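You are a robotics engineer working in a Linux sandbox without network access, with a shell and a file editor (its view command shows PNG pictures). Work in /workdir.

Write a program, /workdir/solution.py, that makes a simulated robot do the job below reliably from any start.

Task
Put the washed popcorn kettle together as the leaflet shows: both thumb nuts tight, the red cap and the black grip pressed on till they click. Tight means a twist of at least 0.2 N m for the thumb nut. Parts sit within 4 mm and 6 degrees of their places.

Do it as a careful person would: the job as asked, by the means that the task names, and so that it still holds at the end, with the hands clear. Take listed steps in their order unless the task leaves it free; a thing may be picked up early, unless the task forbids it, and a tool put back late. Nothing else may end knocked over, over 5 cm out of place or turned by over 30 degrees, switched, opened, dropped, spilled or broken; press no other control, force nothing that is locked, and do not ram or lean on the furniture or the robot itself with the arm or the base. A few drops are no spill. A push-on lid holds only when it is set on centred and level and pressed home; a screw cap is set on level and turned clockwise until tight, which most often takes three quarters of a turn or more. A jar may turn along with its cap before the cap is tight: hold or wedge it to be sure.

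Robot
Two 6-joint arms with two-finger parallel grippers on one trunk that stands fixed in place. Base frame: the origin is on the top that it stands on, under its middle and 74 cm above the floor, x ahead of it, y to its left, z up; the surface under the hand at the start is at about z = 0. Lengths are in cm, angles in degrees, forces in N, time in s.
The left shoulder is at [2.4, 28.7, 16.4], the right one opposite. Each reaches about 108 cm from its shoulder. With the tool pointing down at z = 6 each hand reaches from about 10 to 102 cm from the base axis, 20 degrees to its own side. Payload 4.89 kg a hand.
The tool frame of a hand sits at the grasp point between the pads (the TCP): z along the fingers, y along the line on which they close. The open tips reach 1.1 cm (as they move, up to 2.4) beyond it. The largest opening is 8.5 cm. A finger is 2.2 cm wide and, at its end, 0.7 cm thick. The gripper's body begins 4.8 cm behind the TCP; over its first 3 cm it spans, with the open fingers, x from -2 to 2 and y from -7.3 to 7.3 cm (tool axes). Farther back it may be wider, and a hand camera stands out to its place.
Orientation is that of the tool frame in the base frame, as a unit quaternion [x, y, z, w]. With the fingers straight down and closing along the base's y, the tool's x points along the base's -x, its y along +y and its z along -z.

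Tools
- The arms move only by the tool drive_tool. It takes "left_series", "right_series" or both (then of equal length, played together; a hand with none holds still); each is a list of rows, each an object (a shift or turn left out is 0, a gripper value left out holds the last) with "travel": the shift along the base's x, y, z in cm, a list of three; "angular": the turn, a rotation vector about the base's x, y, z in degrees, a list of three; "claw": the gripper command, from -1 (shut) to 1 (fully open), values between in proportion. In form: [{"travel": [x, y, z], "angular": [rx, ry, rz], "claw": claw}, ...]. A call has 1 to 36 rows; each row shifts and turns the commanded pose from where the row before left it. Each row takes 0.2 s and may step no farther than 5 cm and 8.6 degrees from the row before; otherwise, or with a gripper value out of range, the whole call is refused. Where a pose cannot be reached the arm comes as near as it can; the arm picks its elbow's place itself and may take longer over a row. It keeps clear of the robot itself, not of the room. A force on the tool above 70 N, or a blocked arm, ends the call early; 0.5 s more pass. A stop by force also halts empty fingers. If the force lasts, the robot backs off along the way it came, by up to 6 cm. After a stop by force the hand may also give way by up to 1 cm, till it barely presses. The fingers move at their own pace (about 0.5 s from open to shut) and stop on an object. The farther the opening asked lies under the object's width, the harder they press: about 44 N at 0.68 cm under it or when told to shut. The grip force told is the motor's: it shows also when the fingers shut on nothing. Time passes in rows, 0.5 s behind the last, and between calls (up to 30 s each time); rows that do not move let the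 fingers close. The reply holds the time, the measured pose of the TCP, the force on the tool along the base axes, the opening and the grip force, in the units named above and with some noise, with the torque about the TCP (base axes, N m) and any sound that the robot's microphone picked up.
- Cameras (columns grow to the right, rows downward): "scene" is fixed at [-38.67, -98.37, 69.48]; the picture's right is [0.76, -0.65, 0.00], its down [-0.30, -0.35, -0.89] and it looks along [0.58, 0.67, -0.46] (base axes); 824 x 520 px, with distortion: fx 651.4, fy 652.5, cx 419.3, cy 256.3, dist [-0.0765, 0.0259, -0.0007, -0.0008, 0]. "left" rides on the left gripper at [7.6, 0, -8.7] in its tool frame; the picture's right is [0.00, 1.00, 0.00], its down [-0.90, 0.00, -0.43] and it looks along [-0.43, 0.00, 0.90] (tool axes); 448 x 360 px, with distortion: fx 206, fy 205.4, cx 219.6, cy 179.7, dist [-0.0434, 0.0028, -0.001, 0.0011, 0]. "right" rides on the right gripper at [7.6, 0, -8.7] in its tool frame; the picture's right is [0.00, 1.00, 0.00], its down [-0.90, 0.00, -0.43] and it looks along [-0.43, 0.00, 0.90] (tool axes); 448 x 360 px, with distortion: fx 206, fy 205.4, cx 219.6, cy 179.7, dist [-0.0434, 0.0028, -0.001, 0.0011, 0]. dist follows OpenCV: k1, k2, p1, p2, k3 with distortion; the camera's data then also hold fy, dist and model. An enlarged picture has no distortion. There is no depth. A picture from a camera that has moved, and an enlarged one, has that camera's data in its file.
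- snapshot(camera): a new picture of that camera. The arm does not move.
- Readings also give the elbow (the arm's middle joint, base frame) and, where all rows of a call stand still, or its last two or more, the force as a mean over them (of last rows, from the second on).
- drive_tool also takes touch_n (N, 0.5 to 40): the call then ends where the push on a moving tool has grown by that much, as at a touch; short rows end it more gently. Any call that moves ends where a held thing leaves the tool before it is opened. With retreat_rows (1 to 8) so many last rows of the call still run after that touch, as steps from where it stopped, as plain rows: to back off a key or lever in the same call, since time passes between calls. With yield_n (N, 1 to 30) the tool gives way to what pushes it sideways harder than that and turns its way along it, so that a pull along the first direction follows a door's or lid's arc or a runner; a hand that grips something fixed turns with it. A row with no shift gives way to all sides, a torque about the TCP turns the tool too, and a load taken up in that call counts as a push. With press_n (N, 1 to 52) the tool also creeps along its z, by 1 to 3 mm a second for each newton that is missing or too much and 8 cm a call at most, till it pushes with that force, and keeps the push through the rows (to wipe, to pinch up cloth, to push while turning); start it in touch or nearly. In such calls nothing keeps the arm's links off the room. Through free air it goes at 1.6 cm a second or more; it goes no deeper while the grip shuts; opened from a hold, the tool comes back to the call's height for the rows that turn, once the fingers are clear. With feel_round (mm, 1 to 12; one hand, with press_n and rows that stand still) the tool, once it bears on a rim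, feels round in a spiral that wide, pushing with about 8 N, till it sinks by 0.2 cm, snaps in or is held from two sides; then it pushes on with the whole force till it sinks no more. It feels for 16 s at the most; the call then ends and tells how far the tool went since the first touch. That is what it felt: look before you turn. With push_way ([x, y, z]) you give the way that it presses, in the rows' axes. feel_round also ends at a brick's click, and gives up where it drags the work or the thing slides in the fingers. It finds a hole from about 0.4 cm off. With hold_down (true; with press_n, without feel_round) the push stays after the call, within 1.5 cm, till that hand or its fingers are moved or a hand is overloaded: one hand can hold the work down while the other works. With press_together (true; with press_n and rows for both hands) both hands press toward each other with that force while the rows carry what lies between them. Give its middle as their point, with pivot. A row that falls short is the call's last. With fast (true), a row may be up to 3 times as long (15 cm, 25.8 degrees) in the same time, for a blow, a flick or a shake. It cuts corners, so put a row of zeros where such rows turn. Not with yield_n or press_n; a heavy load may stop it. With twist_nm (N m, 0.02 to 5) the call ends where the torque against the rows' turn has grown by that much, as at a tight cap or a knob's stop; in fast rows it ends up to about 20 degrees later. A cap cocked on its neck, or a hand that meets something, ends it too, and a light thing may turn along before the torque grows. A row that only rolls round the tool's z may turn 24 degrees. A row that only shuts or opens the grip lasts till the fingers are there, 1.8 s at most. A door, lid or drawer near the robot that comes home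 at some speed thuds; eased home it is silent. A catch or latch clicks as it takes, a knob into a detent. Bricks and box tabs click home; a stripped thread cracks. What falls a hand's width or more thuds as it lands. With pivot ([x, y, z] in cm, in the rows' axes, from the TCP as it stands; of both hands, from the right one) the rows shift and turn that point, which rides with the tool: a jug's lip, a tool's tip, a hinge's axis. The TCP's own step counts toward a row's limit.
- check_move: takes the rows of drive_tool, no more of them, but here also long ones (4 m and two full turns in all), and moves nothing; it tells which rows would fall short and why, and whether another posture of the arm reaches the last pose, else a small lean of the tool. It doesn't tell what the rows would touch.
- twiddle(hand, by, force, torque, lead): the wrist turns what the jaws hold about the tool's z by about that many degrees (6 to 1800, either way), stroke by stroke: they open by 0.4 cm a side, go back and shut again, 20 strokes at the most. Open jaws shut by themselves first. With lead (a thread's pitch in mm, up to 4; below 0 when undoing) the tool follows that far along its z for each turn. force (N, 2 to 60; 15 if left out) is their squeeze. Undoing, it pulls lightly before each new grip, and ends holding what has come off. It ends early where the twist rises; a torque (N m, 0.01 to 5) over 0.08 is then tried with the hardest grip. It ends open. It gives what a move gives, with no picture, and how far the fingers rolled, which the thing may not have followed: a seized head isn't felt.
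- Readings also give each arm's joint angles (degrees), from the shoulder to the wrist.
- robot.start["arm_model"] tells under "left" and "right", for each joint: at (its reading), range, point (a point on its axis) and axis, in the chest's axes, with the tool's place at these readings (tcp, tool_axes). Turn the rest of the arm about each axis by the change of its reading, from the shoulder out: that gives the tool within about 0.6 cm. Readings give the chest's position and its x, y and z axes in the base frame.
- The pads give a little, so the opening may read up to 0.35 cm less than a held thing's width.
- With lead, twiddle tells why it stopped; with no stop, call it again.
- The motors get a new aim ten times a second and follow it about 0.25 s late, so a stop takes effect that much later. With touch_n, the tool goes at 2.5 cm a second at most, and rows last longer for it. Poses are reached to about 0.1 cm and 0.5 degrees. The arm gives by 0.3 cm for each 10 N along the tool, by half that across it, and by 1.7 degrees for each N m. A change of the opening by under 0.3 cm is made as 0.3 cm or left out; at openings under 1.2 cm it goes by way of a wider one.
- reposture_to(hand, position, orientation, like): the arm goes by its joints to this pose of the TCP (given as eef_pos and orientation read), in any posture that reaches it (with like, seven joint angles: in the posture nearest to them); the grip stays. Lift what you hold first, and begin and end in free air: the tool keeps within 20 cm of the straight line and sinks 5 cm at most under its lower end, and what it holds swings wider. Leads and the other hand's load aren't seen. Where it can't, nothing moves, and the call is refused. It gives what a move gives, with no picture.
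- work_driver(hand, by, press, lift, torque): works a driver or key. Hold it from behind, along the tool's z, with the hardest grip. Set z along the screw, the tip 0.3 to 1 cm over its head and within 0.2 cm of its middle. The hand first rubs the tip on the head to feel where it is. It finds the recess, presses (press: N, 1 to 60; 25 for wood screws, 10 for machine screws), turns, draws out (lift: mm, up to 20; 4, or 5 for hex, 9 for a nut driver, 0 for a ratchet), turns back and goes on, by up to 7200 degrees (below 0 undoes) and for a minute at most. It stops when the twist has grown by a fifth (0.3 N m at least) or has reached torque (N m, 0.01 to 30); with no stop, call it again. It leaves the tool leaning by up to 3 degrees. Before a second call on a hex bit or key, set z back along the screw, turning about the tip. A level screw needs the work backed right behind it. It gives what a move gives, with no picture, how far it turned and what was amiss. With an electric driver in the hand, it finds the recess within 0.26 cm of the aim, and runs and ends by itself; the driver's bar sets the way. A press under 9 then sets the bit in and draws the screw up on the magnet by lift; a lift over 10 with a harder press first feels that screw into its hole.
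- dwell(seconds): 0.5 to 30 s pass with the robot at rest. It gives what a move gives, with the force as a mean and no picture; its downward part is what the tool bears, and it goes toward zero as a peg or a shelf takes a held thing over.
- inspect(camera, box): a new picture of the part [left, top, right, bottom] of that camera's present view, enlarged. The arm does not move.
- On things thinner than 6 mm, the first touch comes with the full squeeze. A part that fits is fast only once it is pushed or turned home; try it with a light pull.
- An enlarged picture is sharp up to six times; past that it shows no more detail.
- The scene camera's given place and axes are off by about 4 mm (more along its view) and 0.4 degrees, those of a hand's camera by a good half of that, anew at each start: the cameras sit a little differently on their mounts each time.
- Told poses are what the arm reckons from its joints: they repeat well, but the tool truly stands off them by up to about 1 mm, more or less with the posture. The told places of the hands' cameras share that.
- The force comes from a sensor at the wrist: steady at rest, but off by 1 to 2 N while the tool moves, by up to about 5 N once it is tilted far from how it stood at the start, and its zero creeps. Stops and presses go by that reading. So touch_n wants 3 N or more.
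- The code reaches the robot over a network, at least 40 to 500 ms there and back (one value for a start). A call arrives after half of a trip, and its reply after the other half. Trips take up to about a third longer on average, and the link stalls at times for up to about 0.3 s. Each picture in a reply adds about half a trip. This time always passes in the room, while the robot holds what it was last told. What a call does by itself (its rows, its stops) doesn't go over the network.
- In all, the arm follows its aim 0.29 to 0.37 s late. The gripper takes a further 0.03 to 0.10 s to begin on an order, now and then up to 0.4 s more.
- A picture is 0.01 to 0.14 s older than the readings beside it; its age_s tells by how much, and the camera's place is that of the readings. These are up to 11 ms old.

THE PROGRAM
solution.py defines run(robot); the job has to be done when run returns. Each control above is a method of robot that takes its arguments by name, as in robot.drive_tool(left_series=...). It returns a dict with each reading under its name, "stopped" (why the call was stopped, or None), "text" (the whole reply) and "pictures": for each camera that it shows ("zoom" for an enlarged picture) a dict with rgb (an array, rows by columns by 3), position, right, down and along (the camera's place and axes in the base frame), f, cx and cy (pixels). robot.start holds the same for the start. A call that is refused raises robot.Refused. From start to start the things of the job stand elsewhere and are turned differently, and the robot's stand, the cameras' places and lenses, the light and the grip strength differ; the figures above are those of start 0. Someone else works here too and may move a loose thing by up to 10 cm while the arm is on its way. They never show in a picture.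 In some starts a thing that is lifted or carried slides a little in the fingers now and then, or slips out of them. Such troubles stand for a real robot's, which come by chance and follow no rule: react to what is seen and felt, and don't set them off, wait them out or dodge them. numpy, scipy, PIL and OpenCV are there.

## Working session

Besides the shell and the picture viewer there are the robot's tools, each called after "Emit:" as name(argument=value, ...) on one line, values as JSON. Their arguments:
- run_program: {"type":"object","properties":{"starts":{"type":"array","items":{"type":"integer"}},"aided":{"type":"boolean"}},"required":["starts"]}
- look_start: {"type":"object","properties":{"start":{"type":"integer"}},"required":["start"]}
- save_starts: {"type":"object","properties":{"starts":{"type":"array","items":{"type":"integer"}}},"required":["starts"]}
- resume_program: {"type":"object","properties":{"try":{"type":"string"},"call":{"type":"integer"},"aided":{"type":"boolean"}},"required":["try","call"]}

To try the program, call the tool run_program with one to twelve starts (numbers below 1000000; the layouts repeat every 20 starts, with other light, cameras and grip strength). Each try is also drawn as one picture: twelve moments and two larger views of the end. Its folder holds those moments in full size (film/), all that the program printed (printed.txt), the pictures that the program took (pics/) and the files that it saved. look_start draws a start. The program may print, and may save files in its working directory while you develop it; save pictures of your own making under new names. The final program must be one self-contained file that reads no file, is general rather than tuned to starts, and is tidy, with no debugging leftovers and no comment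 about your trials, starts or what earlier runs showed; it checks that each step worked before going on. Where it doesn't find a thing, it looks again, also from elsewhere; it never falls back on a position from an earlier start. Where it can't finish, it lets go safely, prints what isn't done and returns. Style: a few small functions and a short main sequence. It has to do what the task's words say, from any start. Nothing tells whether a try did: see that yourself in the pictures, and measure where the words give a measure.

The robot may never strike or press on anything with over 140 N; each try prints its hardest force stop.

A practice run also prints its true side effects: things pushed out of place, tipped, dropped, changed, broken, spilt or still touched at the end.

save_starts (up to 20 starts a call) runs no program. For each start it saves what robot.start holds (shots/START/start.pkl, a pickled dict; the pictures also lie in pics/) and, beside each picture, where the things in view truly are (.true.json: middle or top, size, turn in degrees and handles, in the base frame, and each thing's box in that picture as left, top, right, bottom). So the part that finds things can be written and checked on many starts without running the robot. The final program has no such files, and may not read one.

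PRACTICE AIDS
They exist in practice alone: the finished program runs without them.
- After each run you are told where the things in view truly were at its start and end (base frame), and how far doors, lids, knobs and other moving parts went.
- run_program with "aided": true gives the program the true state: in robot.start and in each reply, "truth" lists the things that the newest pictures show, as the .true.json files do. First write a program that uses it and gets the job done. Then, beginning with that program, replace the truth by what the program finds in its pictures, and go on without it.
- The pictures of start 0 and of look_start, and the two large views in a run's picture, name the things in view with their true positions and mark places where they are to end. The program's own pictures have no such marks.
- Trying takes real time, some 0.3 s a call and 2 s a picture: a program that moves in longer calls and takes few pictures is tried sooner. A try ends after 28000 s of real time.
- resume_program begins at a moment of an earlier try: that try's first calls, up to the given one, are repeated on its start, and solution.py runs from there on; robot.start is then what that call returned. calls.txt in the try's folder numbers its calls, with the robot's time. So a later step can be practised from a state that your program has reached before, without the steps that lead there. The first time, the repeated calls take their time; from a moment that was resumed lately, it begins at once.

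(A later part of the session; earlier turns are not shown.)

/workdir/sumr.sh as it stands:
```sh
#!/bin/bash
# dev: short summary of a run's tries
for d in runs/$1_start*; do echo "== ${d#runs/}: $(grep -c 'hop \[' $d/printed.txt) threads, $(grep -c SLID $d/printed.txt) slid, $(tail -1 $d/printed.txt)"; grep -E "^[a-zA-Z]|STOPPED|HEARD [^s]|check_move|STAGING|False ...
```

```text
756 1350    see r red cap 0.51 at [ 32.9  -39.46   1.7 ] yaw 179.5 tilt 180 n 76 d [0.   0.01] 0.0 
763 1360    shut 0.92 w 1.96 [ 0.02 -0.05  0.    0.    0.    0.  ]
763 1360    free 0.92 w 1.96 [ 0.01  0.   -0.01  0.07 -0.23  0.  ]
765 1361   took right lean 14/14 hold [-0.32 -0.01  2.96] w 1.96
768 1366    free 0.93 w 1.96 [ 0.04  0.01 -0.02 -0.03 -0.22  0.  ]
768 1366   firm  w 1.96
771 1372     sink -0.05 [35.44  2.72 17.39] F [0.7, -0.6, -0.2] calls 1
771 1372   thread 0.85 hop [0. 0. 0.]
773 1374     sink 0.60 [35.46  2.72 17.19] F [0.5, 0.1, 0.0] calls 2
773 1374   lower True part-seat [ 0.05 -0.04 -0.  ]
776 1377    see r red cap 0.97 at [35.05  2.92 14.25] yaw -1.0 tilt 0 n 96 d [ 0.04 -0.03] 0.0 
785 1391     sink 0.96 [35.12  2.95 18.33] F [1.0, -0.6, 1.3] calls 2
786 1393   HEARD snap
786 1393   press 16 [35.1, 2.93, 18.2] [-0.8, -1.3, 15.9] [0.08, 0.19, -0.01]
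787 1396   press_home red cap True
The kettle is put together.
791 1405 END real 1991 cpu 67

start 118: the program ran to its end; ended at 1247 s after 607 calls; force stops 0; side effects: none; picture: runs/031_start118/film.png
truly, at the start (base frame, cm): inner pot middle [48.9, 24.6, 4.1], turned -2.0 degrees; stirrer middle [24.1, -23.3, 6.3], turned 81.0 degrees; crossbar middle [46.9, -25.1, 1.7], turned -83.0 degrees; spacer middle [37.5, -21.6, 0.8], turned -114.0 degrees; half lid middle [14.9, 23.4, 1.5], turned -175.0 degrees; spacer middle [38.8, -15.8, 0.8], turned 163.0 degrees; half lid middle [30.3, 26.3, 1.5], turned -105.0 degrees; shaft bush middle [37.2, -41.1, 0.7], turned -92.0 degrees; thumb nut middle [38.4, -45.7, 0.8], turned -12.0 degrees; thumb nut middle [25.9, -36.9, 0.8], turned 147.0 degrees; shaft cap middle [6.4, -30.3, 0.9], turned -63.0 degrees; handle grip middle [47.0, 50.3, 1.3], turned -72.0 degrees; kettle leaflet middle [63.0, -25.4, 13.3], turned -89.0 degrees; wooden rest middle [46.9, -25.1, 0.7], turned -83.0 degrees; pod stand leaflet middle [88.6, 32.0, 13.3], turned 90.0 degrees; kettle shell middle [32.2, 3.0, 6.2], turned -90.0 degrees
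truly, at the end (base frame, cm): inner pot middle [35.0, 3.0, 6.3], turned 13.0 degrees; stirrer middle [35.0, 3.0, 8.8], turned 89.0 degrees; crossbar middle [35.0, 3.0, 10.8], turned 90.0 degrees; spacer middle [35.0, 13.3, 9.8], turned -53.0 degrees; half lid middle [40.0, 3.1, 11.2], turned 90.0 degrees; spacer middle [34.9, -7.4, 9.8], turned -136.0 degrees; half lid middle [30.1, 3.0, 11.2], turned -91.0 degrees; drive gear middle [35.0, 3.0, 13.3], turned -1.0 degrees; thumb nut middle [34.9, -7.4, 11.8], turned -125.0 degrees; thumb nut middle [35.0, 13.4, 11.8], turned 65.0 degrees; shaft cap middle [35.0, 3.0, 15.0], turned 162.0 degrees; handle grip middle [22.0, 3.0, 10.3], turned 75.0 degrees
]
524 1097   firm  w 2.76
529 1105     sink 0.00 [22.97  4.77 13.68] F [-3.0, 0.7, -0.6] calls 1
529 1105   thread 2.13 hop [0. 0. 0.]
531 1109     sink 0.67 [22.96  4.74 12.32] F [-3.0, 1.4, 2.3] calls 2
531 1109   lower True part-seat [-0.03  0.01  0.08]
534 1112    see l black grip 0.86 at [22.07  3.19  6.9 ] yaw -0.1 tilt 0 n 144 d [0.12 0.12] -0.0 
543 1128     sink 1.01 [22.15  3.14 16.33] F [-0.1, 0.4, 0.1] calls 2
544 1131   press 16 [22.17, 3.01, 16.29] [-1.6, 2.7, 17.6] [0.12, 0.18, 0.0]
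545 1134   press 20 [22.17, 3.04, 16.27] [-1.0, 2.3, 19.6] [0.15, 0.06, -0.01]
546 1136   HEARD snap
546 1136   press 24 [22.15, 3.1, 16.22] [-4.5, 5.1, 22.9] [0.15, 0.08, 0.0]
547 1139   press_home black grip True
547 1139 ===== red cap [  6.4 -30.3] real 1794
551 1145    see l shaft 0.89 at [35.04  2.98  2.5 ] yaw -0.9 tilt 0 n 109 d [ 0.04 -0.12] 0.2 
557 1163   travel r [  6. -24.   8.] lean 45 15s
558 1163    see r red cap 0.97 at [  6.42 -30.24   0.  ] yaw -0.5 tilt 0 n 110 d [0.04 0.02] 0.0 
558 1163    see r red cap 0.97 at [  6.42 -30.24   0.  ] yaw -0.5 tilt 0 n 110 d [0.04 0.02] 0.0 
558 1163    see r red cap 0.35 at [  6.54 -29.3    1.  ] yaw 84.1 tilt 90 n 124 d [-0.7   0.96] 84.6 
558 1163    see r red cap 0.66 at [  6.42 -30.17   1.7 ] yaw 179.5 tilt 180 n 110 d [0.03 0.08] 0.0 
566 1174    shut 0.84 w 1.99 [ 0.04 -0.01  0.    0.    0.   -0.  ]
566 1174    free 0.92 w 1.99 [ 0.03  0.01  0.03  0.38 -1.18  0.01]
568 1176   took right lean 45/44 hold [-0.69 -0.    3.01] w 1.99
571 1184    free 1.00 w 1.99 [-0.03  0.05 -0.01  0.43  0.54  0.  ]
571 1184   firm  w 1.99
575 1191     sink 0.39 [36.25  1.84 17.51] F [1.5, -2.5, 0.1] calls 2
580 1198     sink 0.40 [36.1   1.82 17.52] F [1.6, -2.2, -0.5] calls 2
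588 1209     sink -0.04 [36.27  1.78 17.08] F [2.1, -2.0, -0.6] calls 3
588 1209   thread 0.85 hop [0.12 0.   0.  ]
590 1211     sink 0.60 [36.28  1.76 16.87] F [1.7, -2.2, 1.1] calls 2
590 1211   lower True part-seat [ 0.09 -0.02  0.01]
593 1215    see r red cap 1.00 at [35.13  2.97 14.25] yaw -0.9 tilt 0 n 111 d [ 0.09 -0.  ] -0.0 
599 1227     sink 0.96 [35.17  3.04 18.33] F [0.4, -0.4, 0.9] calls 2
600 1229   press 16 [35.18, 3.05, 18.29] [-2.4, -3.0, 16.4] [-0.02, 0.19, -0.03]
601 1232   press 20 [35.18, 3.02, 18.28] [-2.0, -1.6, 20.5] [0.01, 0.2, -0.03]
602 1234   HEARD snap
602 1234   press 24 [35.13, 3.05, 18.19] [-4.0, -4.1, 23.5] [-0.08, 0.2, -0.03]
603 1237   press_home red cap True
The kettle is put together.
607 1247 END real 1979 cpu 51

start 130: the program ran to its end; ended at 1153 s after 619 calls; force stops 0; side effects: none; picture: runs/031_start130/film.png
truly, at the start (base frame, cm): inner pot middle [55.3, 20.6, 4.1], turned 62.0 degrees; stirrer middle [29.6, -30.8, 6.3], turned -75.0 degrees; crossbar middle [46.5, -32.4, 1.7], turned -74.0 degrees; spacer middle [16.8, -24.4, 0.8], turned 92.0 degrees; half lid middle [10.3, 11.9, 1.5], turned 168.0 degrees; spacer middle [9.8, -31.4, 0.8], turned 27.0 degrees; half lid middle [29.6, 15.2, 1.5], turned -62.0 degrees; shaft bush middle [42.6, -60.9, 0.7], turned 167.0 degrees; drive gear middle [24.6, 35.0, 0.8], turned 49.0 degrees; thumb nut middle [26.6, -56.9, 0.8], turned -151.0 degrees; thumb nut middle [42.8, -51.6, 0.8], turned 98.0 degrees; handle grip middle [38.2, 28.4, 1.3], turned -150.0 degrees; pod stand leaflet middle [88.6, 22.0, 13.3], turned 90.0 degrees
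truly, at the end (base frame, cm): inner pot middle [34.9, -7.1, 6.3], turned 32.0 degrees; stirrer middle [34.9, -7.0, 8.8], turned -91.0 degrees; crossbar middle [34.9, -7.0, 10.8], turned 90.0 degrees; spacer middle [34.9, 3.4, 9.8], turned -28.0 degrees; half lid middle [39.8, -7.0, 11.2], turned 90.0 degrees; spacer middle [35.0, -17.4, 9.8], turned -78.0 degrees; half lid middle [30.1, -7.0, 11.2], turned -90.0 degrees; shaft bush middle [34.9, -7.0, 11.8], turned 176.0 degrees; drive gear middle [34.9, -7.0, 13.3], turned 89.0 degrees; thumb nut middle [35.0, 3.4, 11.8], turned 158.0 degrees; thumb nut middle [34.9, -17.4, 11.8], turned 115.0 degrees; shaft cap middle [34.9, -7.0, 15.0], turned 23.0 degrees; handle grip middle [22.0, -7.0, 10.3], turned 59.0 degrees
0.03 [22.72 -5.7  14.25] F [-0.5, 0.4, -1.4] calls 2
554 1046   thread 2.13 hop [0. 0. 0.]
556 1049     sink 0.63 [22.76 -5.66 12.88] F [0.1, -0.3, 0.3] calls 2
556 1049   lower True part-seat [-0.02  0.    0.03]
559 1052    see l black grip 0.80 at [22.16 -6.76  6.9 ] yaw 0.4 tilt 0 n 152 d [0.19 0.27] -0.0 
568 1066     sink 1.02 [22.15 -6.77 16.34] F [0.0, -0.1, 0.5] calls 2
569 1068   press 16 [22.1, -6.78, 16.31] [-1.5, 3.0, 14.9] [0.09, 0.1, 0.0]
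570 1070   press 20 [22.1, -6.78, 16.3] [-1.6, 3.2, 19.6] [0.15, 0.15, 0.0]
571 1073   press 24 [22.12, -6.77, 16.29] [-2.5, 3.6, 24.1] [0.13, 0.11, 0.01]
572 1075   press 28 [22.07, -6.81, 16.18] [-2.7, 4.8, 28.0] [0.23, 0.27, -0.02]
573 1077   HEARD snap
573 1077   press 32 [22.05, -6.74, 16.18] [-4.6, 7.9, 31.6] [0.17, 0.12, -0.01]
574 1080   press_home black grip True
574 1080 ===== red cap [ 17.4 -42.9] real 1732
578 1086    see l shaft 0.97 at [34.94 -6.98  2.5 ] yaw -0.3 tilt 0 n 109 d [-0.06  0.07] -0.3 
584 1096    see r red cap 0.99 at [ 17.42 -42.78   0.  ] yaw -0.5 tilt 0 n 111 d [0.02 0.09] -0.0 
584 1096    see r red cap 0.99 at [ 17.42 -42.78   0.  ] yaw -0.5 tilt 0 n 111 d [0.02 0.09] -0.0 
584 1096    see r red cap 0.35 at [ 18.36 -42.89   1.  ] yaw -6.3 tilt 90 n 124 d [ 0.1  -0.02] -5.8 
584 1096    see r red cap 0.67 at [ 17.5  -42.78   1.7 ] yaw 179.5 tilt 180 n 111 d [0.08 0.09] 0.0 
589 1103    shut 0.97 w 1.96 [ 0.04  0.02  0.    0.    0.   -0.  ]
589 1103    free 0.97 w 1.96 [-0.02  0.03  0.    1.2   0.69 -0.  ]
591 1104   took right lean 45/45 hold [-0.75  0.01  3.01] w 1.96
594 1110    free 1.00 w 1.96 [ 0.05 -0.04  0.05 -1.07 -0.97  0.01]
594 1110   firm  w 1.96
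597 1114     sink 0.00 [35.73 -8.36 17.15] F [1.6, -1.7, 2.7] calls 1
597 1114   thread 0.85 hop [0. 0. 0.]
599 1117     sink 0.61 [35.79 -8.36 16.91] F [1.9, -1.8, 3.7] calls 2
599 1117   lower True part-seat [0.04 0.03 0.01]
602 1120    see r red cap 0.99 at [34.91 -6.97 14.25] yaw -0.3 tilt 0 n 110 d [-0.03  0.01] -0.0 
610 1134     sink 1.03 [34.97 -7.04 18.4 ] F [0.2, 0.1, 1.2] calls 2
611 1136   press 16 [35.05, -6.99, 18.32] [-2.2, -1.3, 17.9] [-0.04, 0.08, -0.01]
612 1138   press 20 [35.02, -7.01, 18.32] [-0.5, -0.5, 20.0] [0.02, 0.02, -0.02]
613 1140   press 24 [35.02, -6.97, 18.31] [-1.2, -2.4, 22.7] [-0.06, 0.08, -0.02]
614 1143   HEARD snap
614 1143   press 28 [35.01, -6.97, 18.24] [-4.3, -3.4, 28.4] [-0.04, 0.16, 0.0]
615 1145   press_home red cap True
The kettle is put together.
619 1153 END real 1857 cpu 52

start 121: the program ran to its end; ended at 1569 s after 742 calls; force stops 0; side effects: none; picture: runs/031_start121/film.png
truly, at the start (base frame, cm): inner pot middle [54.5, 17.1, 4.1], turned -172.0 degrees; stirrer middle [29.0, -30.0, 6.3], turned -65.0 degrees; crossbar middle [46.2, -32.3, 1.7], turned -111.0 degrees; spacer middle [10.9, -18.2, 0.8], turned 79.0 degrees; half lid middle [4.4, 16.9, 1.5], turned 112.0 degrees; spacer middle [14.5, -22.3, 0.8], turned 140.0 degrees; half lid middle [21.2, 15.7, 1.5], turned -49.0 degrees; shaft bush middle [38.5, -47.0, 0.7], turned -174.0 degrees; drive gear middle [40.3, 43.0, 0.8], turned 79.0 degrees; thumb nut middle [45.7, -54.6, 0.8], turned -97.0 degrees; handle grip middle [25.5, 36.6, 1.3], turned -111.0 degrees; kettle leaflet middle [63.9, -34.0, 13.3], turned -90.0 degrees; wooden rest middle [46.2, -32.3, 0.7], turned -111.0 degrees; pod stand leaflet middle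 [88.6, 22.0, 13.3], turned 90.0 degrees; kettle shell middle [32.2, -7.0, 6.2], turned -90.0 degrees; decaf pod carton middle [85.5, -29.0, 5.0], turned 95.0 degrees
truly, at the end (base frame, cm): inner pot middle [35.0, -7.0, 6.3], turned 159.0 degrees; crossbar middle [35.0, -7.0, 10.8], turned -90.0 degrees; spacer middle [35.0, 3.5, 9.8], turned 18.0 degrees; half lid middle [30.1, -6.9, 11.2], turned -90.0 degrees; spacer middle [34.9, -17.4, 9.8], turned 20.0 degrees; half lid middle [39.9, -7.0, 11.2], turned 89.0 degrees; drive gear middle [35.0, -7.0, 13.3], turned 179.0 degrees; thumb nut middle [35.0, 3.4, 11.8], turned -75.0 degrees; thumb nut middle [34.9, -17.4, 11.8], turned -49.0 degrees; shaft cap middle [35.0, -7.0, 15.0], turned 156.0 degrees; handle grip middle [22.0, -6.9, 10.3], turned -142.0 degrees
 16.2] [-3.1, -2.9, 28.1] [-0.07, 0.2, 0.0]
679 1452   HEARD snap
679 1452   press 32 [22.1, -6.96, 16.16] [-5.2, -5.0, 31.4] [-0.12, 0.16, -0.01]
680 1455   press_home black grip True
680 1455 ===== red cap [ 20.2 -44.7] real 2269
684 1460    see r shaft 0.98 at [35.03 -7.06  2.5 ] yaw -0.9 tilt 0 n 109 d [-0.15  0.05] -0.3 
688 1468    see r red cap 0.96 at [ 20.2 -44.7   0. ] yaw -0.5 tilt 0 n 76 d [-0.01 -0.02] -0.0 
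688 1468    see r red cap 0.96 at [ 20.2 -44.7   0. ] yaw -0.5 tilt 0 n 76 d [-0.01 -0.02] -0.0 
688 1468    see r red cap 0.43 at [ 20.57 -44.01   1.  ] yaw 60.4 tilt 90 n 70 d [-0.49  0.68] 60.9 
688 1468    see r red cap 0.50 at [ 20.22 -44.69   1.7 ] yaw 179.5 tilt 180 n 76 d [ 0.01 -0.  ] 0.0 
692 1477   ! take Trouble the fingers did not get it
red cap: the fingers did not get it
696 1483    see r shaft 0.96 at [35.03 -7.06  2.5 ] yaw -1.7 tilt 0 n 109 d [-0.15  0.04] -1.0 
700 1490    see r red cap 0.97 at [ 20.22 -44.69   0.  ] yaw -0.5 tilt 0 n 76 d [0.02 0.01] -0.0 
700 1490    see r red cap 0.97 at [ 20.22 -44.69   0.  ] yaw -0.5 tilt 0 n 76 d [0.02 0.01] -0.0 
700 1490    see r red cap 0.40 at [ 20.81 -44.17   1.  ] yaw 40.4 tilt 90 n 70 d [-0.25  0.55] 41.0 
700 1490    see r red cap 0.50 at [ 20.24 -44.69   1.7 ] yaw 179.5 tilt 180 n 76 d [0.03 0.02] 0.0 
708 1503    shut 0.95 w 1.99 [ 0.01 -0.05  0.    0.    0.   -0.  ]
708 1503    free 0.95 w 1.99 [-0.02 -0.    0.07 -0.04  0.41 -0.  ]
710 1506   took right lean 30/30 hold [-0.74 -0.01  2.99] w 1.99
713 1511    free 1.00 w 1.99 [-0.02  0.02 -0.02 -0.1   0.19  0.  ]
713 1511   firm  w 1.99
720 1523     sink 0.06 [35.6  -7.68 17.52] F [1.4, 0.1, 2.2] calls 2
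720 1523   thread 0.85 hop [0. 0. 0.]
722 1526     sink 0.65 [35.67 -7.63 17.26] F [1.0, -0.1, 3.3] calls 2
722 1526   lower True part-seat [0.04 0.04 0.05]
725 1530    see r red cap 0.89 at [35.06 -7.04 14.25] yaw -1.7 tilt 0 n 76 d [0.03 0.02] -0.0 
732 1544     sink 0.96 [35.09 -7.01 18.33] F [-0.1, -0.6, 1.4] calls 2
733 1546   press 16 [35.08, -7.0, 18.3] [-0.5, -1.5, 15.7] [0.04, 0.01, 0.02]
734 1549   press 20 [35.08, -6.99, 18.29] [-0.9, -2.2, 20.1] [0.02, 0.07, 0.02]
735 1552   press 24 [35.1, -7.02, 18.28] [-1.2, -0.7, 22.9] [0.05, 0.07, 0.01]
736 1554   press 28 [35.1, -7.0, 18.29] [-2.0, -2.7, 27.6] [0.01, 0.08, 0.01]
737 1557   HEARD snap
737 1557   press 32 [35.11, -6.99, 18.19] [-3.1, -4.3, 33.5] [-0.02, 0.11, 0.02]
738 1560   press_home red cap True
The kettle is put together.
742 1569 END real 2462 cpu 60

start 122: the program ran to its end; ended at 1135 s after 596 calls; force stops 0; side effects: none; picture: runs/031_start122/film.png
truly, at the start (base frame, cm): inner pot middle [53.8, 26.6, 4.1], turned 84.0 degrees; stirrer middle [24.5, -26.9, 6.3], turned -11.0 degrees; crossbar middle [44.9, -22.3, 1.7], turned -85.0 degrees; half lid middle [33.6, 24.7, 1.5], turned 99.0 degrees; spacer middle [37.3, -26.2, 0.8], turned -18.0 degrees; half lid middle [43.1, 43.2, 1.5], turned 164.0 degrees; shaft bush middle [22.7, -46.8, 0.7], turned 66.0 degrees; thumb nut middle [28.3, -40.5, 0.8], turned -166.0 degrees; thumb nut middle [33.2, -11.9, 0.8], turned -82.0 degrees; shaft cap middle [33.8, -42.3, 0.9], turned 128.0 degrees; handle grip middle [11.0, 12.7, 1.3], turned 116.0 degrees; kettle leaflet middle [63.3, -30.0, 13.3], turned -92.0 degrees; pod stand leaflet middle [88.6, 32.0, 13.3], turned 90.0 degrees; wooden rest middle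 [44.9, -22.3, 0.7], turned -85.0 degrees; kettle shell middle [32.2, 3.0, 6.2], turned -90.0 degrees
truly, at the end (base frame, cm): inner pot middle [34.9, 3.0, 6.3], turned 129.0 degrees; stirrer middle [34.9, 3.0, 8.8], turned -2.0 degrees; crossbar middle [34.9, 2.9, 10.8], turned -90.0 degrees; half lid middle [39.8, 3.0, 11.2], turned 90.0 degrees; half lid middle [29.9, 3.0, 11.2], turned -90.0 degrees; shaft bush middle [35.0, 3.0, 11.8], turned -22.0 degrees; drive gear middle [34.9, 3.0, 13.3], turned 178.0 degrees; thumb nut middle [35.0, 13.4, 11.8], turned 98.0 degrees; thumb nut middle [35.0, -7.4, 11.8], turned -79.0 degrees; shaft cap middle [34.9, 3.0, 15.0], turned 51.0 degrees; handle grip middle [22.0, 3.0, 10.3], turned 60.0 degrees
519 1013   took left lean 41/44 hold [ 3.56 -0.04  5.59] w 2.76
522 1020    free 0.98 w 2.76 [-0.02  0.02  0.06  0.23  0.83 -0.  ]
522 1020   firm  w 2.76
528 1028     sink 0.02 [22.66  4.26 14.82] F [-1.9, 0.9, 1.8] calls 1
528 1028   thread 2.13 hop [0. 0. 0.]
530 1032     sink 0.58 [22.71  4.28 13.35] F [-2.1, 0.1, 2.9] calls 2
530 1032   lower True part-seat [ 0.06 -0.01 -0.02]
533 1034    see l black grip 0.89 at [21.91  2.99  6.9 ] yaw 0.1 tilt 0 n 175 d [-0.02 -0.05] -0.0 
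542 1048     sink 0.97 [21.94  2.99 16.29] F [-0.8, 0.2, 1.1] calls 2
543 1050   press 16 [21.97, 2.91, 16.29] [-2.6, 2.2, 15.9] [0.09, -0.01, 0.0]
544 1052   press 20 [21.96, 2.87, 16.28] [-3.4, 3.5, 18.7] [0.16, -0.04, -0.01]
545 1055   press 24 [21.97, 2.9, 16.27] [-2.9, 2.8, 23.3] [0.19, 0.04, 0.0]
546 1057   press 28 [22.01, 2.89, 16.22] [-3.0, 3.6, 27.3] [0.12, 0.18, 0.0]
547 1059   HEARD snap
547 1059   press 32 [21.91, 2.94, 16.18] [-5.5, 7.0, 29.6] [0.08, 0.09, -0.01]
548 1062   press_home black grip True
548 1062 ===== red cap [ 33.8 -42.2] real 1707
552 1068    see l shaft 0.97 at [34.91  3.04  2.5 ] yaw -1.7 tilt 0 n 109 d [ 0.01 -0.07] -0.1 
558 1078    see r red cap 0.99 at [ 33.71 -42.25   0.  ] yaw -0.5 tilt 0 n 96 d [-0.04 -0.09] -0.0 
558 1078    see r red cap 0.99 at [ 33.71 -42.25   0.  ] yaw -0.5 tilt 0 n 96 d [-0.04 -0.09] -0.0 
558 1078    see r red cap 0.43 at [ 32.81 -42.58   1.  ] yaw -159.1 tilt 90 n 70 d [-1.8 -0.4] -158.6 
558 1078    see r red cap 0.53 at [ 33.69 -42.27   1.7 ] yaw 179.5 tilt 180 n 76 d [-0.08 -0.11] 0.0 
566 1088    shut 0.92 w 1.96 [0.01 0.06 0.   0.   0.   0.  ]
566 1088    free 0.93 w 1.96 [ 0.01  0.01 -0.    0.37 -0.2   0.  ]
568 1089   took right lean 14/14 hold [-0.36 -0.    2.97] w 1.96
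571 1094    free 0.97 w 1.96 [-0.01 -0.01 -0.02  0.06 -0.11  0.  ]
571 1094   firm  w 1.96
577 1103     sink 0.00 [35.27  2.85 17.46] F [0.4, 0.0, 1.0] calls 1
577 1103   thread 0.85 hop [0. 0. 0.]
579 1105     sink 0.62 [35.31  2.84 17.23] F [0.2, -0.6, 1.9] calls 2
579 1105   lower True part-seat [0.04 0.   0.02]
582 1108    see r red cap 0.99 at [34.91  3.04 14.25] yaw -1.7 tilt 0 n 98 d [ 0. -0.] -0.0 
589 1119     sink 0.99 [34.95  3.07 18.36] F [0.3, -0.4, 2.3] calls 2
590 1122   press 16 [34.97, 3.09, 18.32] [-2.1, -2.7, 15.3] [-0.09, 0.11, 0.0]
591 1124   HEARD snap
591 1124   press 20 [34.95, 3.04, 18.19] [-3.4, -3.8, 20.0] [-0.14, 0.12, 0.02]
592 1127   press_home red cap True
The kettle is put together.
596 1135 END real 1828 cpu 55

start 123: the program ran to its end; ended at 1264 s after 573 calls; force stops 0; side effects: none; picture: runs/031_start123/film.png
truly, at the start (base frame, cm): inner pot middle [57.3, 24.3, 4.1], turned 98.0 degrees; stirrer middle [23.9, -18.9, 6.3], turned 85.0 degrees; crossbar middle [43.1, -25.6, 1.7], turned -88.0 degrees; spacer middle [24.4, -42.7, 0.8], turned -16.0 degrees; half lid middle [20.9, 29.9, 1.5], turned -162.0 degrees; spacer middle [8.9, -8.9, 0.8], turned -145.0 degrees; half lid middle [41.2, 30.4, 1.5], turned 95.0 degrees; shaft bush middle [13.9, -28.0, 0.7], turned -172.0 degrees; drive gear middle [19.4, 40.6, 0.8], turned -165.0 degrees; thumb nut middle [35.7, -22.0, 0.8], turned 146.0 degrees; thumb nut middle [28.6, -41.4, 0.8], turned -169.0 degrees; shaft cap middle [33.0, -36.4, 0.9], turned -129.0 degrees; handle grip middle [36.6, 45.7, 1.3], turned -61.0 degrees; kettle leaflet middle [62.5, -26.8, 13.3], turned -95.0 degrees; wooden rest middle [43.1, -25.6, 0.7], turned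 -88.0 degrees; kettle shell middle [32.2, 3.0, 6.2], turned -90.0 degrees
truly, at the end (base frame, cm): inner pot middle [35.0, 3.0, 6.3], turned 128.0 degrees; stirrer middle [35.0, 3.0, 8.8], turned 89.0 degrees; crossbar middle [35.0, 3.0, 10.8], turned -90.0 degrees; half lid middle [39.9, 2.9, 11.2], turned 90.0 degrees; spacer middle [35.0, -7.5, 9.8], turned -129.0 degrees; half lid middle [30.1, 2.9, 11.2], turned -90.0 degrees; shaft bush middle [35.0, 3.0, 11.8], turned 68.0 degrees; drive gear middle [35.0, 3.0, 13.3], turned -91.0 degrees; thumb nut middle [35.0, 13.4, 11.8], turned 124.0 degrees; thumb nut middle [34.9, -7.4, 11.8], turned 78.0 degrees; shaft cap middle [35.0, 3.0, 15.0], turned 140.0 degrees; handle grip middle [22.0, 3.0, 10.3], turned 46.0 degrees
ip 0.37 at [34.94 48.86  1.08] yaw 120.8 tilt 86 n 149 d [ 0.11 -0.11] 1.9 
503 1129    shut 0.98 w 2.77 [ 0.   -0.02 -0.03 -0.14 -0.   -0.01]
503 1129    free 0.98 w 2.77 [-0.02 -0.01  0.   -0.07  0.26  0.  ]
505 1131   took left lean 18/75 hold [4.67 0.01 3.19] w 2.77
508 1142   travel l [23.  5. 18.] lean 75 11s
509 1142    free 0.92 w 2.77 [ 0.02  0.06  0.05  0.62 -0.44 -0.  ]
509 1142   firm  w 2.77
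515 1153     sink 0.03 [22.97  4.73 13.69] F [0.6, -1.6, -0.7] calls 1
515 1153   thread 2.13 hop [0. 0. 0.]
517 1157     sink 0.57 [22.94  4.68 12.2 ] F [1.1, -2.2, 1.3] calls 2
517 1157   lower True part-seat [-0.01 -0.06 -0.01]
520 1160    see l black grip 0.96 at [21.94  3.    6.9 ] yaw 0.1 tilt 0 n 144 d [-0.07 -0.05] -0.0 
526 1174     sink 1.00 [21.92  3.01 16.32] F [0.2, 0.7, 1.3] calls 2
527 1177   press 16 [22.02, 3.0, 16.3] [-1.1, 2.8, 15.5] [-0.01, 0.13, 0.01]
528 1179   HEARD snap
528 1179   press 20 [21.98, 3.01, 16.21] [-2.8, 5.1, 19.0] [-0.02, 0.17, 0.06]
529 1182   press_home black grip True
529 1182 ===== red cap [ 33.  -36.5] real 1791
533 1189    see l shaft 0.98 at [35.04  3.03  2.5 ] yaw -1.0 tilt 0 n 109 d [-0.05  0.03] -0.1 
538 1201   travel r [ 34. -35.  10.] lean 15 10s
539 1201    see r red cap 0.97 at [ 33.03 -36.43   0.  ] yaw -0.5 tilt 0 n 76 d [0.01 0.05] -0.0 
539 1201    see r red cap 0.97 at [ 33.03 -36.43   0.  ] yaw -0.5 tilt 0 n 76 d [0.01 0.05] -0.0 
539 1201    see r red cap 0.39 at [ 33.74 -36.51   1.  ] yaw -11.1 tilt 90 n 72 d [-0.13 -0.03] -10.6 
539 1201    see r red cap 0.53 at [ 33.01 -36.45   1.7 ] yaw 179.5 tilt 180 n 76 d [-0.02  0.02] 0.0 
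544 1210    shut 0.97 w 1.94 [-0.02  0.    0.    0.    0.   -0.  ]
544 1210    free 0.97 w 1.94 [ 0.    0.    0.01  0.12 -0.22  0.  ]
546 1212   took right lean 15/15 hold [-0.37 -0.01  2.96] w 1.94
549 1218    free 1.00 w 1.94 [-0.03  0.02  0.01  0.2  -0.01 -0.  ]
549 1218   firm  w 1.94
553 1226     sink -0.01 [35.39  2.81 17.44] F [-0.5, -0.2, 0.9] calls 2
553 1226   thread 0.85 hop [0. 0. 0.]
555 1229     sink 0.61 [35.44  2.77 17.21] F [-0.3, -0.1, 1.5] calls 2
555 1229   lower True part-seat [ 0.03 -0.02  0.01]
558 1232    see r red cap 0.99 at [35.03  3.04 14.25] yaw -1.0 tilt 0 n 76 d [-0.    0.01] -0.0 
567 1249     sink 1.01 [35.    3.13 18.38] F [0.1, -0.8, 1.6] calls 2
568 1251   HEARD snap
568 1251   press 16 [35.0, 3.11, 18.25] [-2.3, -3.1, 14.6] [-0.06, 0.19, 0.0]
569 1254   press_home red cap True
The kettle is put together.
573 1264 END real 1919 cpu 46

start 124: the program ran to its end; ended at 1218 s after 620 calls; force stops 0; side effects: none; picture: runs/031_start124/film.png
truly, at the start (base frame, cm): inner pot middle [54.1, 20.8, 4.1], turned 141.0 degrees; stirrer middle [21.6, -35.1, 6.3], turned 9.0 degrees; crossbar middle [48.5, -36.2, 1.7], turned -95.0 degrees; spacer middle [17.6, -4.4, 0.8], turned 107.0 degrees; half lid middle [11.3, 22.7, 1.5], turned 65.0 degrees; spacer middle [33.9, -25.4, 0.8], turned 61.0 degrees; half lid middle [35.1, 22.4, 1.5], turned -73.0 degrees; shaft bush middle [30.1, -61.6, 0.7], turned -117.0 degrees; drive gear middle [38.3, 37.1, 0.8], turned 131.0 degrees; thumb nut middle [27.7, -47.4, 0.8], turned 71.0 degrees; shaft cap middle [33.4, -38.9, 0.9], turned 30.0 degrees; handle grip middle [23.7, 17.1, 1.3], turned 20.0 degrees; kettle leaflet middle [63.9, -34.0, 13.3], turned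 -90.0 degrees; kettle shell middle [32.2, -7.0, 6.2], turned -90.0 degrees; wooden rest middle [48.5, -36.2, 0.7], turned -95.0 degrees; decaf pod carton middle [85.5, -29.0, 5.0], turned 95.0 degrees
truly, at the end (base frame, cm): inner pot middle [34.9, -7.0, 6.3], turned 111.0 degrees; stirrer middle [35.0, -7.0, 8.8], turned -91.0 degrees; crossbar middle [35.0, -7.0, 10.8], turned 90.0 degrees; spacer middle [35.0, -17.4, 9.8], turned -38.0 degrees; half lid middle [30.0, -7.0, 11.2], turned -91.0 degrees; spacer middle [35.0, 3.4, 9.8], turned 91.0 degrees; half lid middle [39.8, -7.1, 11.2], turned 90.0 degrees; shaft bush middle [35.0, -7.0, 11.8], turned -159.0 degrees; drive gear middle [35.0, -7.0, 13.3], turned 179.0 degrees; thumb nut middle [34.9, -17.4, 11.8], turned -16.0 degrees; thumb nut middle [35.0, 3.4, 11.8], turned -3.0 degrees; shaft cap middle [35.0, -7.0, 15.0], turned -60.0 degrees; handle grip middle [22.0, -7.0, 10.3], turned 60.0 degrees
l black grip 0.41 at [20.33 16.27  1.08] yaw -165.5 tilt 86 n 198 d [-0.03  0.33] -6.0 
546 1100    shut 0.93 w 2.76 [ 0.   -0.01 -0.02  0.76 -0.    0.05]
546 1100    free 0.93 w 2.76 [-0.   -0.    0.   -0.01  0.19  0.  ]
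548 1101   took left lean 41/45 hold [ 3.6  -0.06  5.45] w 2.76
551 1107    free 0.98 w 2.76 [-0.01  0.01  0.    0.1   1.23 -0.  ]
551 1107   firm  w 2.76
558 1117     sink 0.06 [22.61 -5.81 14.78] F [0.0, 0.2, 3.3] calls 2
558 1117   thread 2.13 hop [0. 0. 0.]
560 1121     sink 0.58 [22.6  -5.83 13.27] F [-0.1, -0.8, 5.5] calls 2
560 1121   lower True part-seat [-0.11 -0.06 -0.01]
563 1124    see l black grip 0.87 at [21.94 -6.99  6.9 ] yaw 0.1 tilt 0 n 175 d [-0.07 -0.02] -0.0 
572 1138     sink 1.07 [21.95 -6.98 16.39] F [0.5, -0.4, 3.1] calls 2
573 1140   press 16 [22.11, -6.95, 16.37] [-0.4, 0.2, 16.5] [0.08, 0.18, 0.0]
574 1142   press 20 [22.13, -7.02, 16.34] [-1.2, 2.0, 21.4] [0.2, 0.15, 0.0]
575 1145   HEARD snap
575 1145   press 24 [22.06, -6.98, 16.26] [-2.8, 4.1, 24.4] [0.21, 0.08, -0.01]
576 1148   press_home black grip True
576 1148 ===== red cap [ 33.5 -38.9] real 1821
580 1154    see l shaft 0.89 at [34.96 -7.02  2.5 ] yaw -0.1 tilt 0 n 109 d [-0.05  0.08] 0.5 
586 1165    see r red cap 0.98 at [ 33.45 -38.87   0.  ] yaw -0.5 tilt 0 n 96 d [-0.02  0.03] -0.0 
586 1165    see r red cap 0.98 at [ 33.45 -38.87   0.  ] yaw -0.5 tilt 0 n 96 d [-0.02  0.03] -0.0 
586 1165    see r red cap 0.42 at [ 32.65 -39.39   1.  ] yaw -145.9 tilt 90 n 69 d [-1.68 -0.49] -145.4 
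586 1165    see r red cap 0.53 at [ 33.43 -38.89   1.7 ] yaw 179.5 tilt 180 n 76 d [-0.05  0.01] 0.0 
592 1173    shut 0.93 w 1.95 [ 0.01 -0.03  0.    0.    0.   -0.  ]
592 1173    free 0.93 w 1.95 [ 0.    0.    0.01  0.21 -0.29  0.  ]
594 1175   took right lean 15/15 hold [-0.34 -0.01  2.97] w 1.95
597 1180    free 0.97 w 1.95 [-0.01  0.02 -0.04 -0.   -0.03  0.  ]
597 1180   firm  w 1.95
600 1185     sink -0.01 [35.3  -7.36 17.45] F [-0.3, 0.1, 0.2] calls 1
600 1185   thread 0.85 hop [0. 0. 0.]
602 1187     sink 0.58 [35.33 -7.36 17.19] F [-0.4, 0.3, 0.6] calls 2
602 1187   lower True part-seat [ 0.04 -0.01 -0.02]
605 1190    see r red cap 1.00 at [35.01 -7.   14.25] yaw -0.1 tilt 0 n 76 d [0.05 0.01] -0.0 
614 1205     sink 0.99 [35.11 -7.01 18.36] F [0.2, 0.5, 1.0] calls 2
615 1207   HEARD snap
615 1207   press 16 [35.09, -6.96, 18.25] [-0.4, -1.4, 15.1] [-0.2, 0.03, 0.0]
616 1210   press_home red cap True
The kettle is put together.
620 1218 END real 1931 cpu 54

start 125: the program ran to its end; ended at 1336 s after 662 calls; force stops 0; side effects: none; picture: runs/031_start125/film.png
truly, at the start (base frame, cm): inner pot middle [55.8, 8.1, 4.1], turned -80.0 degrees; stirrer middle [22.0, -41.2, 6.3], turned 166.0 degrees; crossbar middle [40.3, -29.9, 1.7], turned -90.0 degrees; spacer middle [45.7, -46.4, 0.8], turned -165.0 degrees; half lid middle [7.3, 27.2, 1.5], turned -155.0 degrees; spacer middle [20.7, -27.3, 0.8], turned 98.0 degrees; half lid middle [27.3, 20.8, 1.5], turned -79.0 degrees; shaft bush middle [31.9, -56.7, 0.7], turned 76.0 degrees; drive gear middle [40.0, 31.9, 0.8], turned 169.0 degrees; thumb nut middle [20.0, -58.3, 0.8], turned -86.0 degrees; thumb nut middle [28.2, -27.3, 0.8], turned -11.0 degrees; shaft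 cap middle [42.0, -8.0, 0.9], turned 80.0 degrees; kettle leaflet middle [59.7, -24.8, 13.3], turned -90.0 degrees; lungo pod carton middle [80.5, -35.0, 5.0], turned 88.0 degrees; ristretto pod carton middle [80.5, -46.0, 5.0], turned 93.0 degrees; decaf pod carton middle [80.5, -24.0, 5.0], turned 95.0 degrees
truly, at the end (base frame, cm): inner pot middle [30.0, -2.1, 6.3], turned -111.0 degrees; stirrer middle [30.0, -2.1, 8.8], turned 89.0 degrees; crossbar middle [30.0, -2.0, 10.8], turned 90.0 degrees; half lid middle [35.0, -2.0, 11.2], turned 91.0 degrees; spacer middle [30.0, -12.4, 9.8], turned -6.0 degrees; half lid middle [25.0, -2.0, 11.2], turned -90.0 degrees; shaft bush middle [30.0, -2.0, 11.8], turned 38.0 degrees; drive gear middle [30.0, -2.1, 13.3], turned 179.0 degrees; thumb nut middle [29.9, -12.4, 11.8], turned -138.0 degrees; thumb nut middle [30.0, 8.4, 11.8], turned 41.0 degrees; shaft cap middle [30.0, -2.1, 15.0], turned 80.0 degrees; handle grip middle [17.0, -2.0, 10.3], turned 97.0 degrees
  sink 0.97 [17.08 -1.98 16.29] F [0.4, 0.2, 1.0] calls 2
600 1233   press 16 [17.13, -1.87, 16.27] [-0.6, 1.8, 18.3] [0.17, 0.07, 0.0]
601 1235   press 20 [17.11, -1.86, 16.27] [-0.4, 1.4, 20.1] [0.09, 0.04, -0.01]
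602 1238   HEARD snap
602 1238   press 24 [17.06, -1.86, 16.18] [-3.5, 2.1, 23.5] [0.14, 0.16, 0.01]
603 1241   press_home black grip True
603 1241 ===== red cap [42. -8.] real 1873
607 1247    see l shaft 0.94 at [29.96 -2.1   2.5 ] yaw -0.8 tilt 0 n 109 d [ 0.03 -0.02] 0.1 
611 1253    see l red cap 1.00 at [41.96 -8.02  0.  ] yaw -0.5 tilt 0 n 96 d [-0.03 -0.05] -0.0 
611 1253    see l red cap 1.00 at [41.96 -8.02  0.  ] yaw -0.5 tilt 0 n 96 d [-0.03 -0.05] -0.0 
611 1253    see l red cap 0.38 at [41.22 -8.62  1.  ] yaw -141.2 tilt 90 n 69 d [-1.62 -0.65] -140.7 
611 1253    see l red cap 0.53 at [41.93 -8.04  1.7 ] yaw 179.5 tilt 180 n 76 d [-0.07 -0.07] 0.0 
615 1261   ! take Trouble the fingers did not get it
red cap: the fingers did not get it
619 1266    see l shaft 0.94 at [29.96 -2.1   2.5 ] yaw -1.0 tilt 0 n 109 d [ 0.04 -0.02] -0.1 
623 1272    see l red cap 1.00 at [41.97 -8.    0.  ] yaw -0.5 tilt 0 n 96 d [0.01 0.02] -0.0 
623 1272    see l red cap 1.00 at [41.97 -8.    0.  ] yaw -0.5 tilt 0 n 96 d [0.01 0.02] -0.0 
623 1272    see l red cap 0.39 at [41.37 -8.74  1.  ] yaw -130.7 tilt 90 n 69 d [-1.45 -0.71] -130.2 
623 1272    see l red cap 0.53 at [41.95 -8.02  1.7 ] yaw 179.5 tilt 180 n 76 d [-0.03 -0.  ] 0.0 
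629 1281    shut 0.99 w 1.96 [-0.    0.03  0.    0.    0.    0.  ]
629 1281    free 0.99 w 1.96 [ 0.01  0.01 -0.01  0.15 -0.38  0.  ]
631 1283   took left lean 15/15 hold [-0.34  0.    2.93] w 1.96
634 1286    free 0.99 w 1.96 [ 0.02  0.01 -0.    0.06 -0.    0.  ]
634 1286   firm  w 1.96
640 1296     sink -0.06 [30.32 -1.92 17.35] F [0.2, 0.6, 0.7] calls 1
640 1296   thread 0.85 hop [0. 0. 0.]
642 1299     sink 0.60 [30.34 -1.95 17.16] F [0.2, 0.5, 1.7] calls 2
642 1299   lower True part-seat [ 0.   -0.06 -0.  ]
645 1302    see l red cap 0.98 at [29.93 -2.11 14.25] yaw -1.0 tilt 0 n 96 d [-0.03 -0.01] -0.0 
654 1319     sink 0.93 [29.95 -2.19 18.3 ] F [0.0, 0.2, 1.4] calls 2
655 1322   press 16 [29.96, -2.1, 18.28] [-0.4, 0.0, 17.1] [-0.02, 0.05, 0.02]
656 1324   press 20 [29.98, -2.16, 18.28] [-2.1, 1.8, 19.6] [0.06, 0.11, 0.02]
657 1326   HEARD snap
657 1326   press 24 [29.95, -2.13, 18.19] [-3.7, 1.8, 25.2] [0.05, 0.16, 0.02]
658 1329   press_home red cap True
The kettle is put together.
662 1336 END real 2024 cpu 56
```

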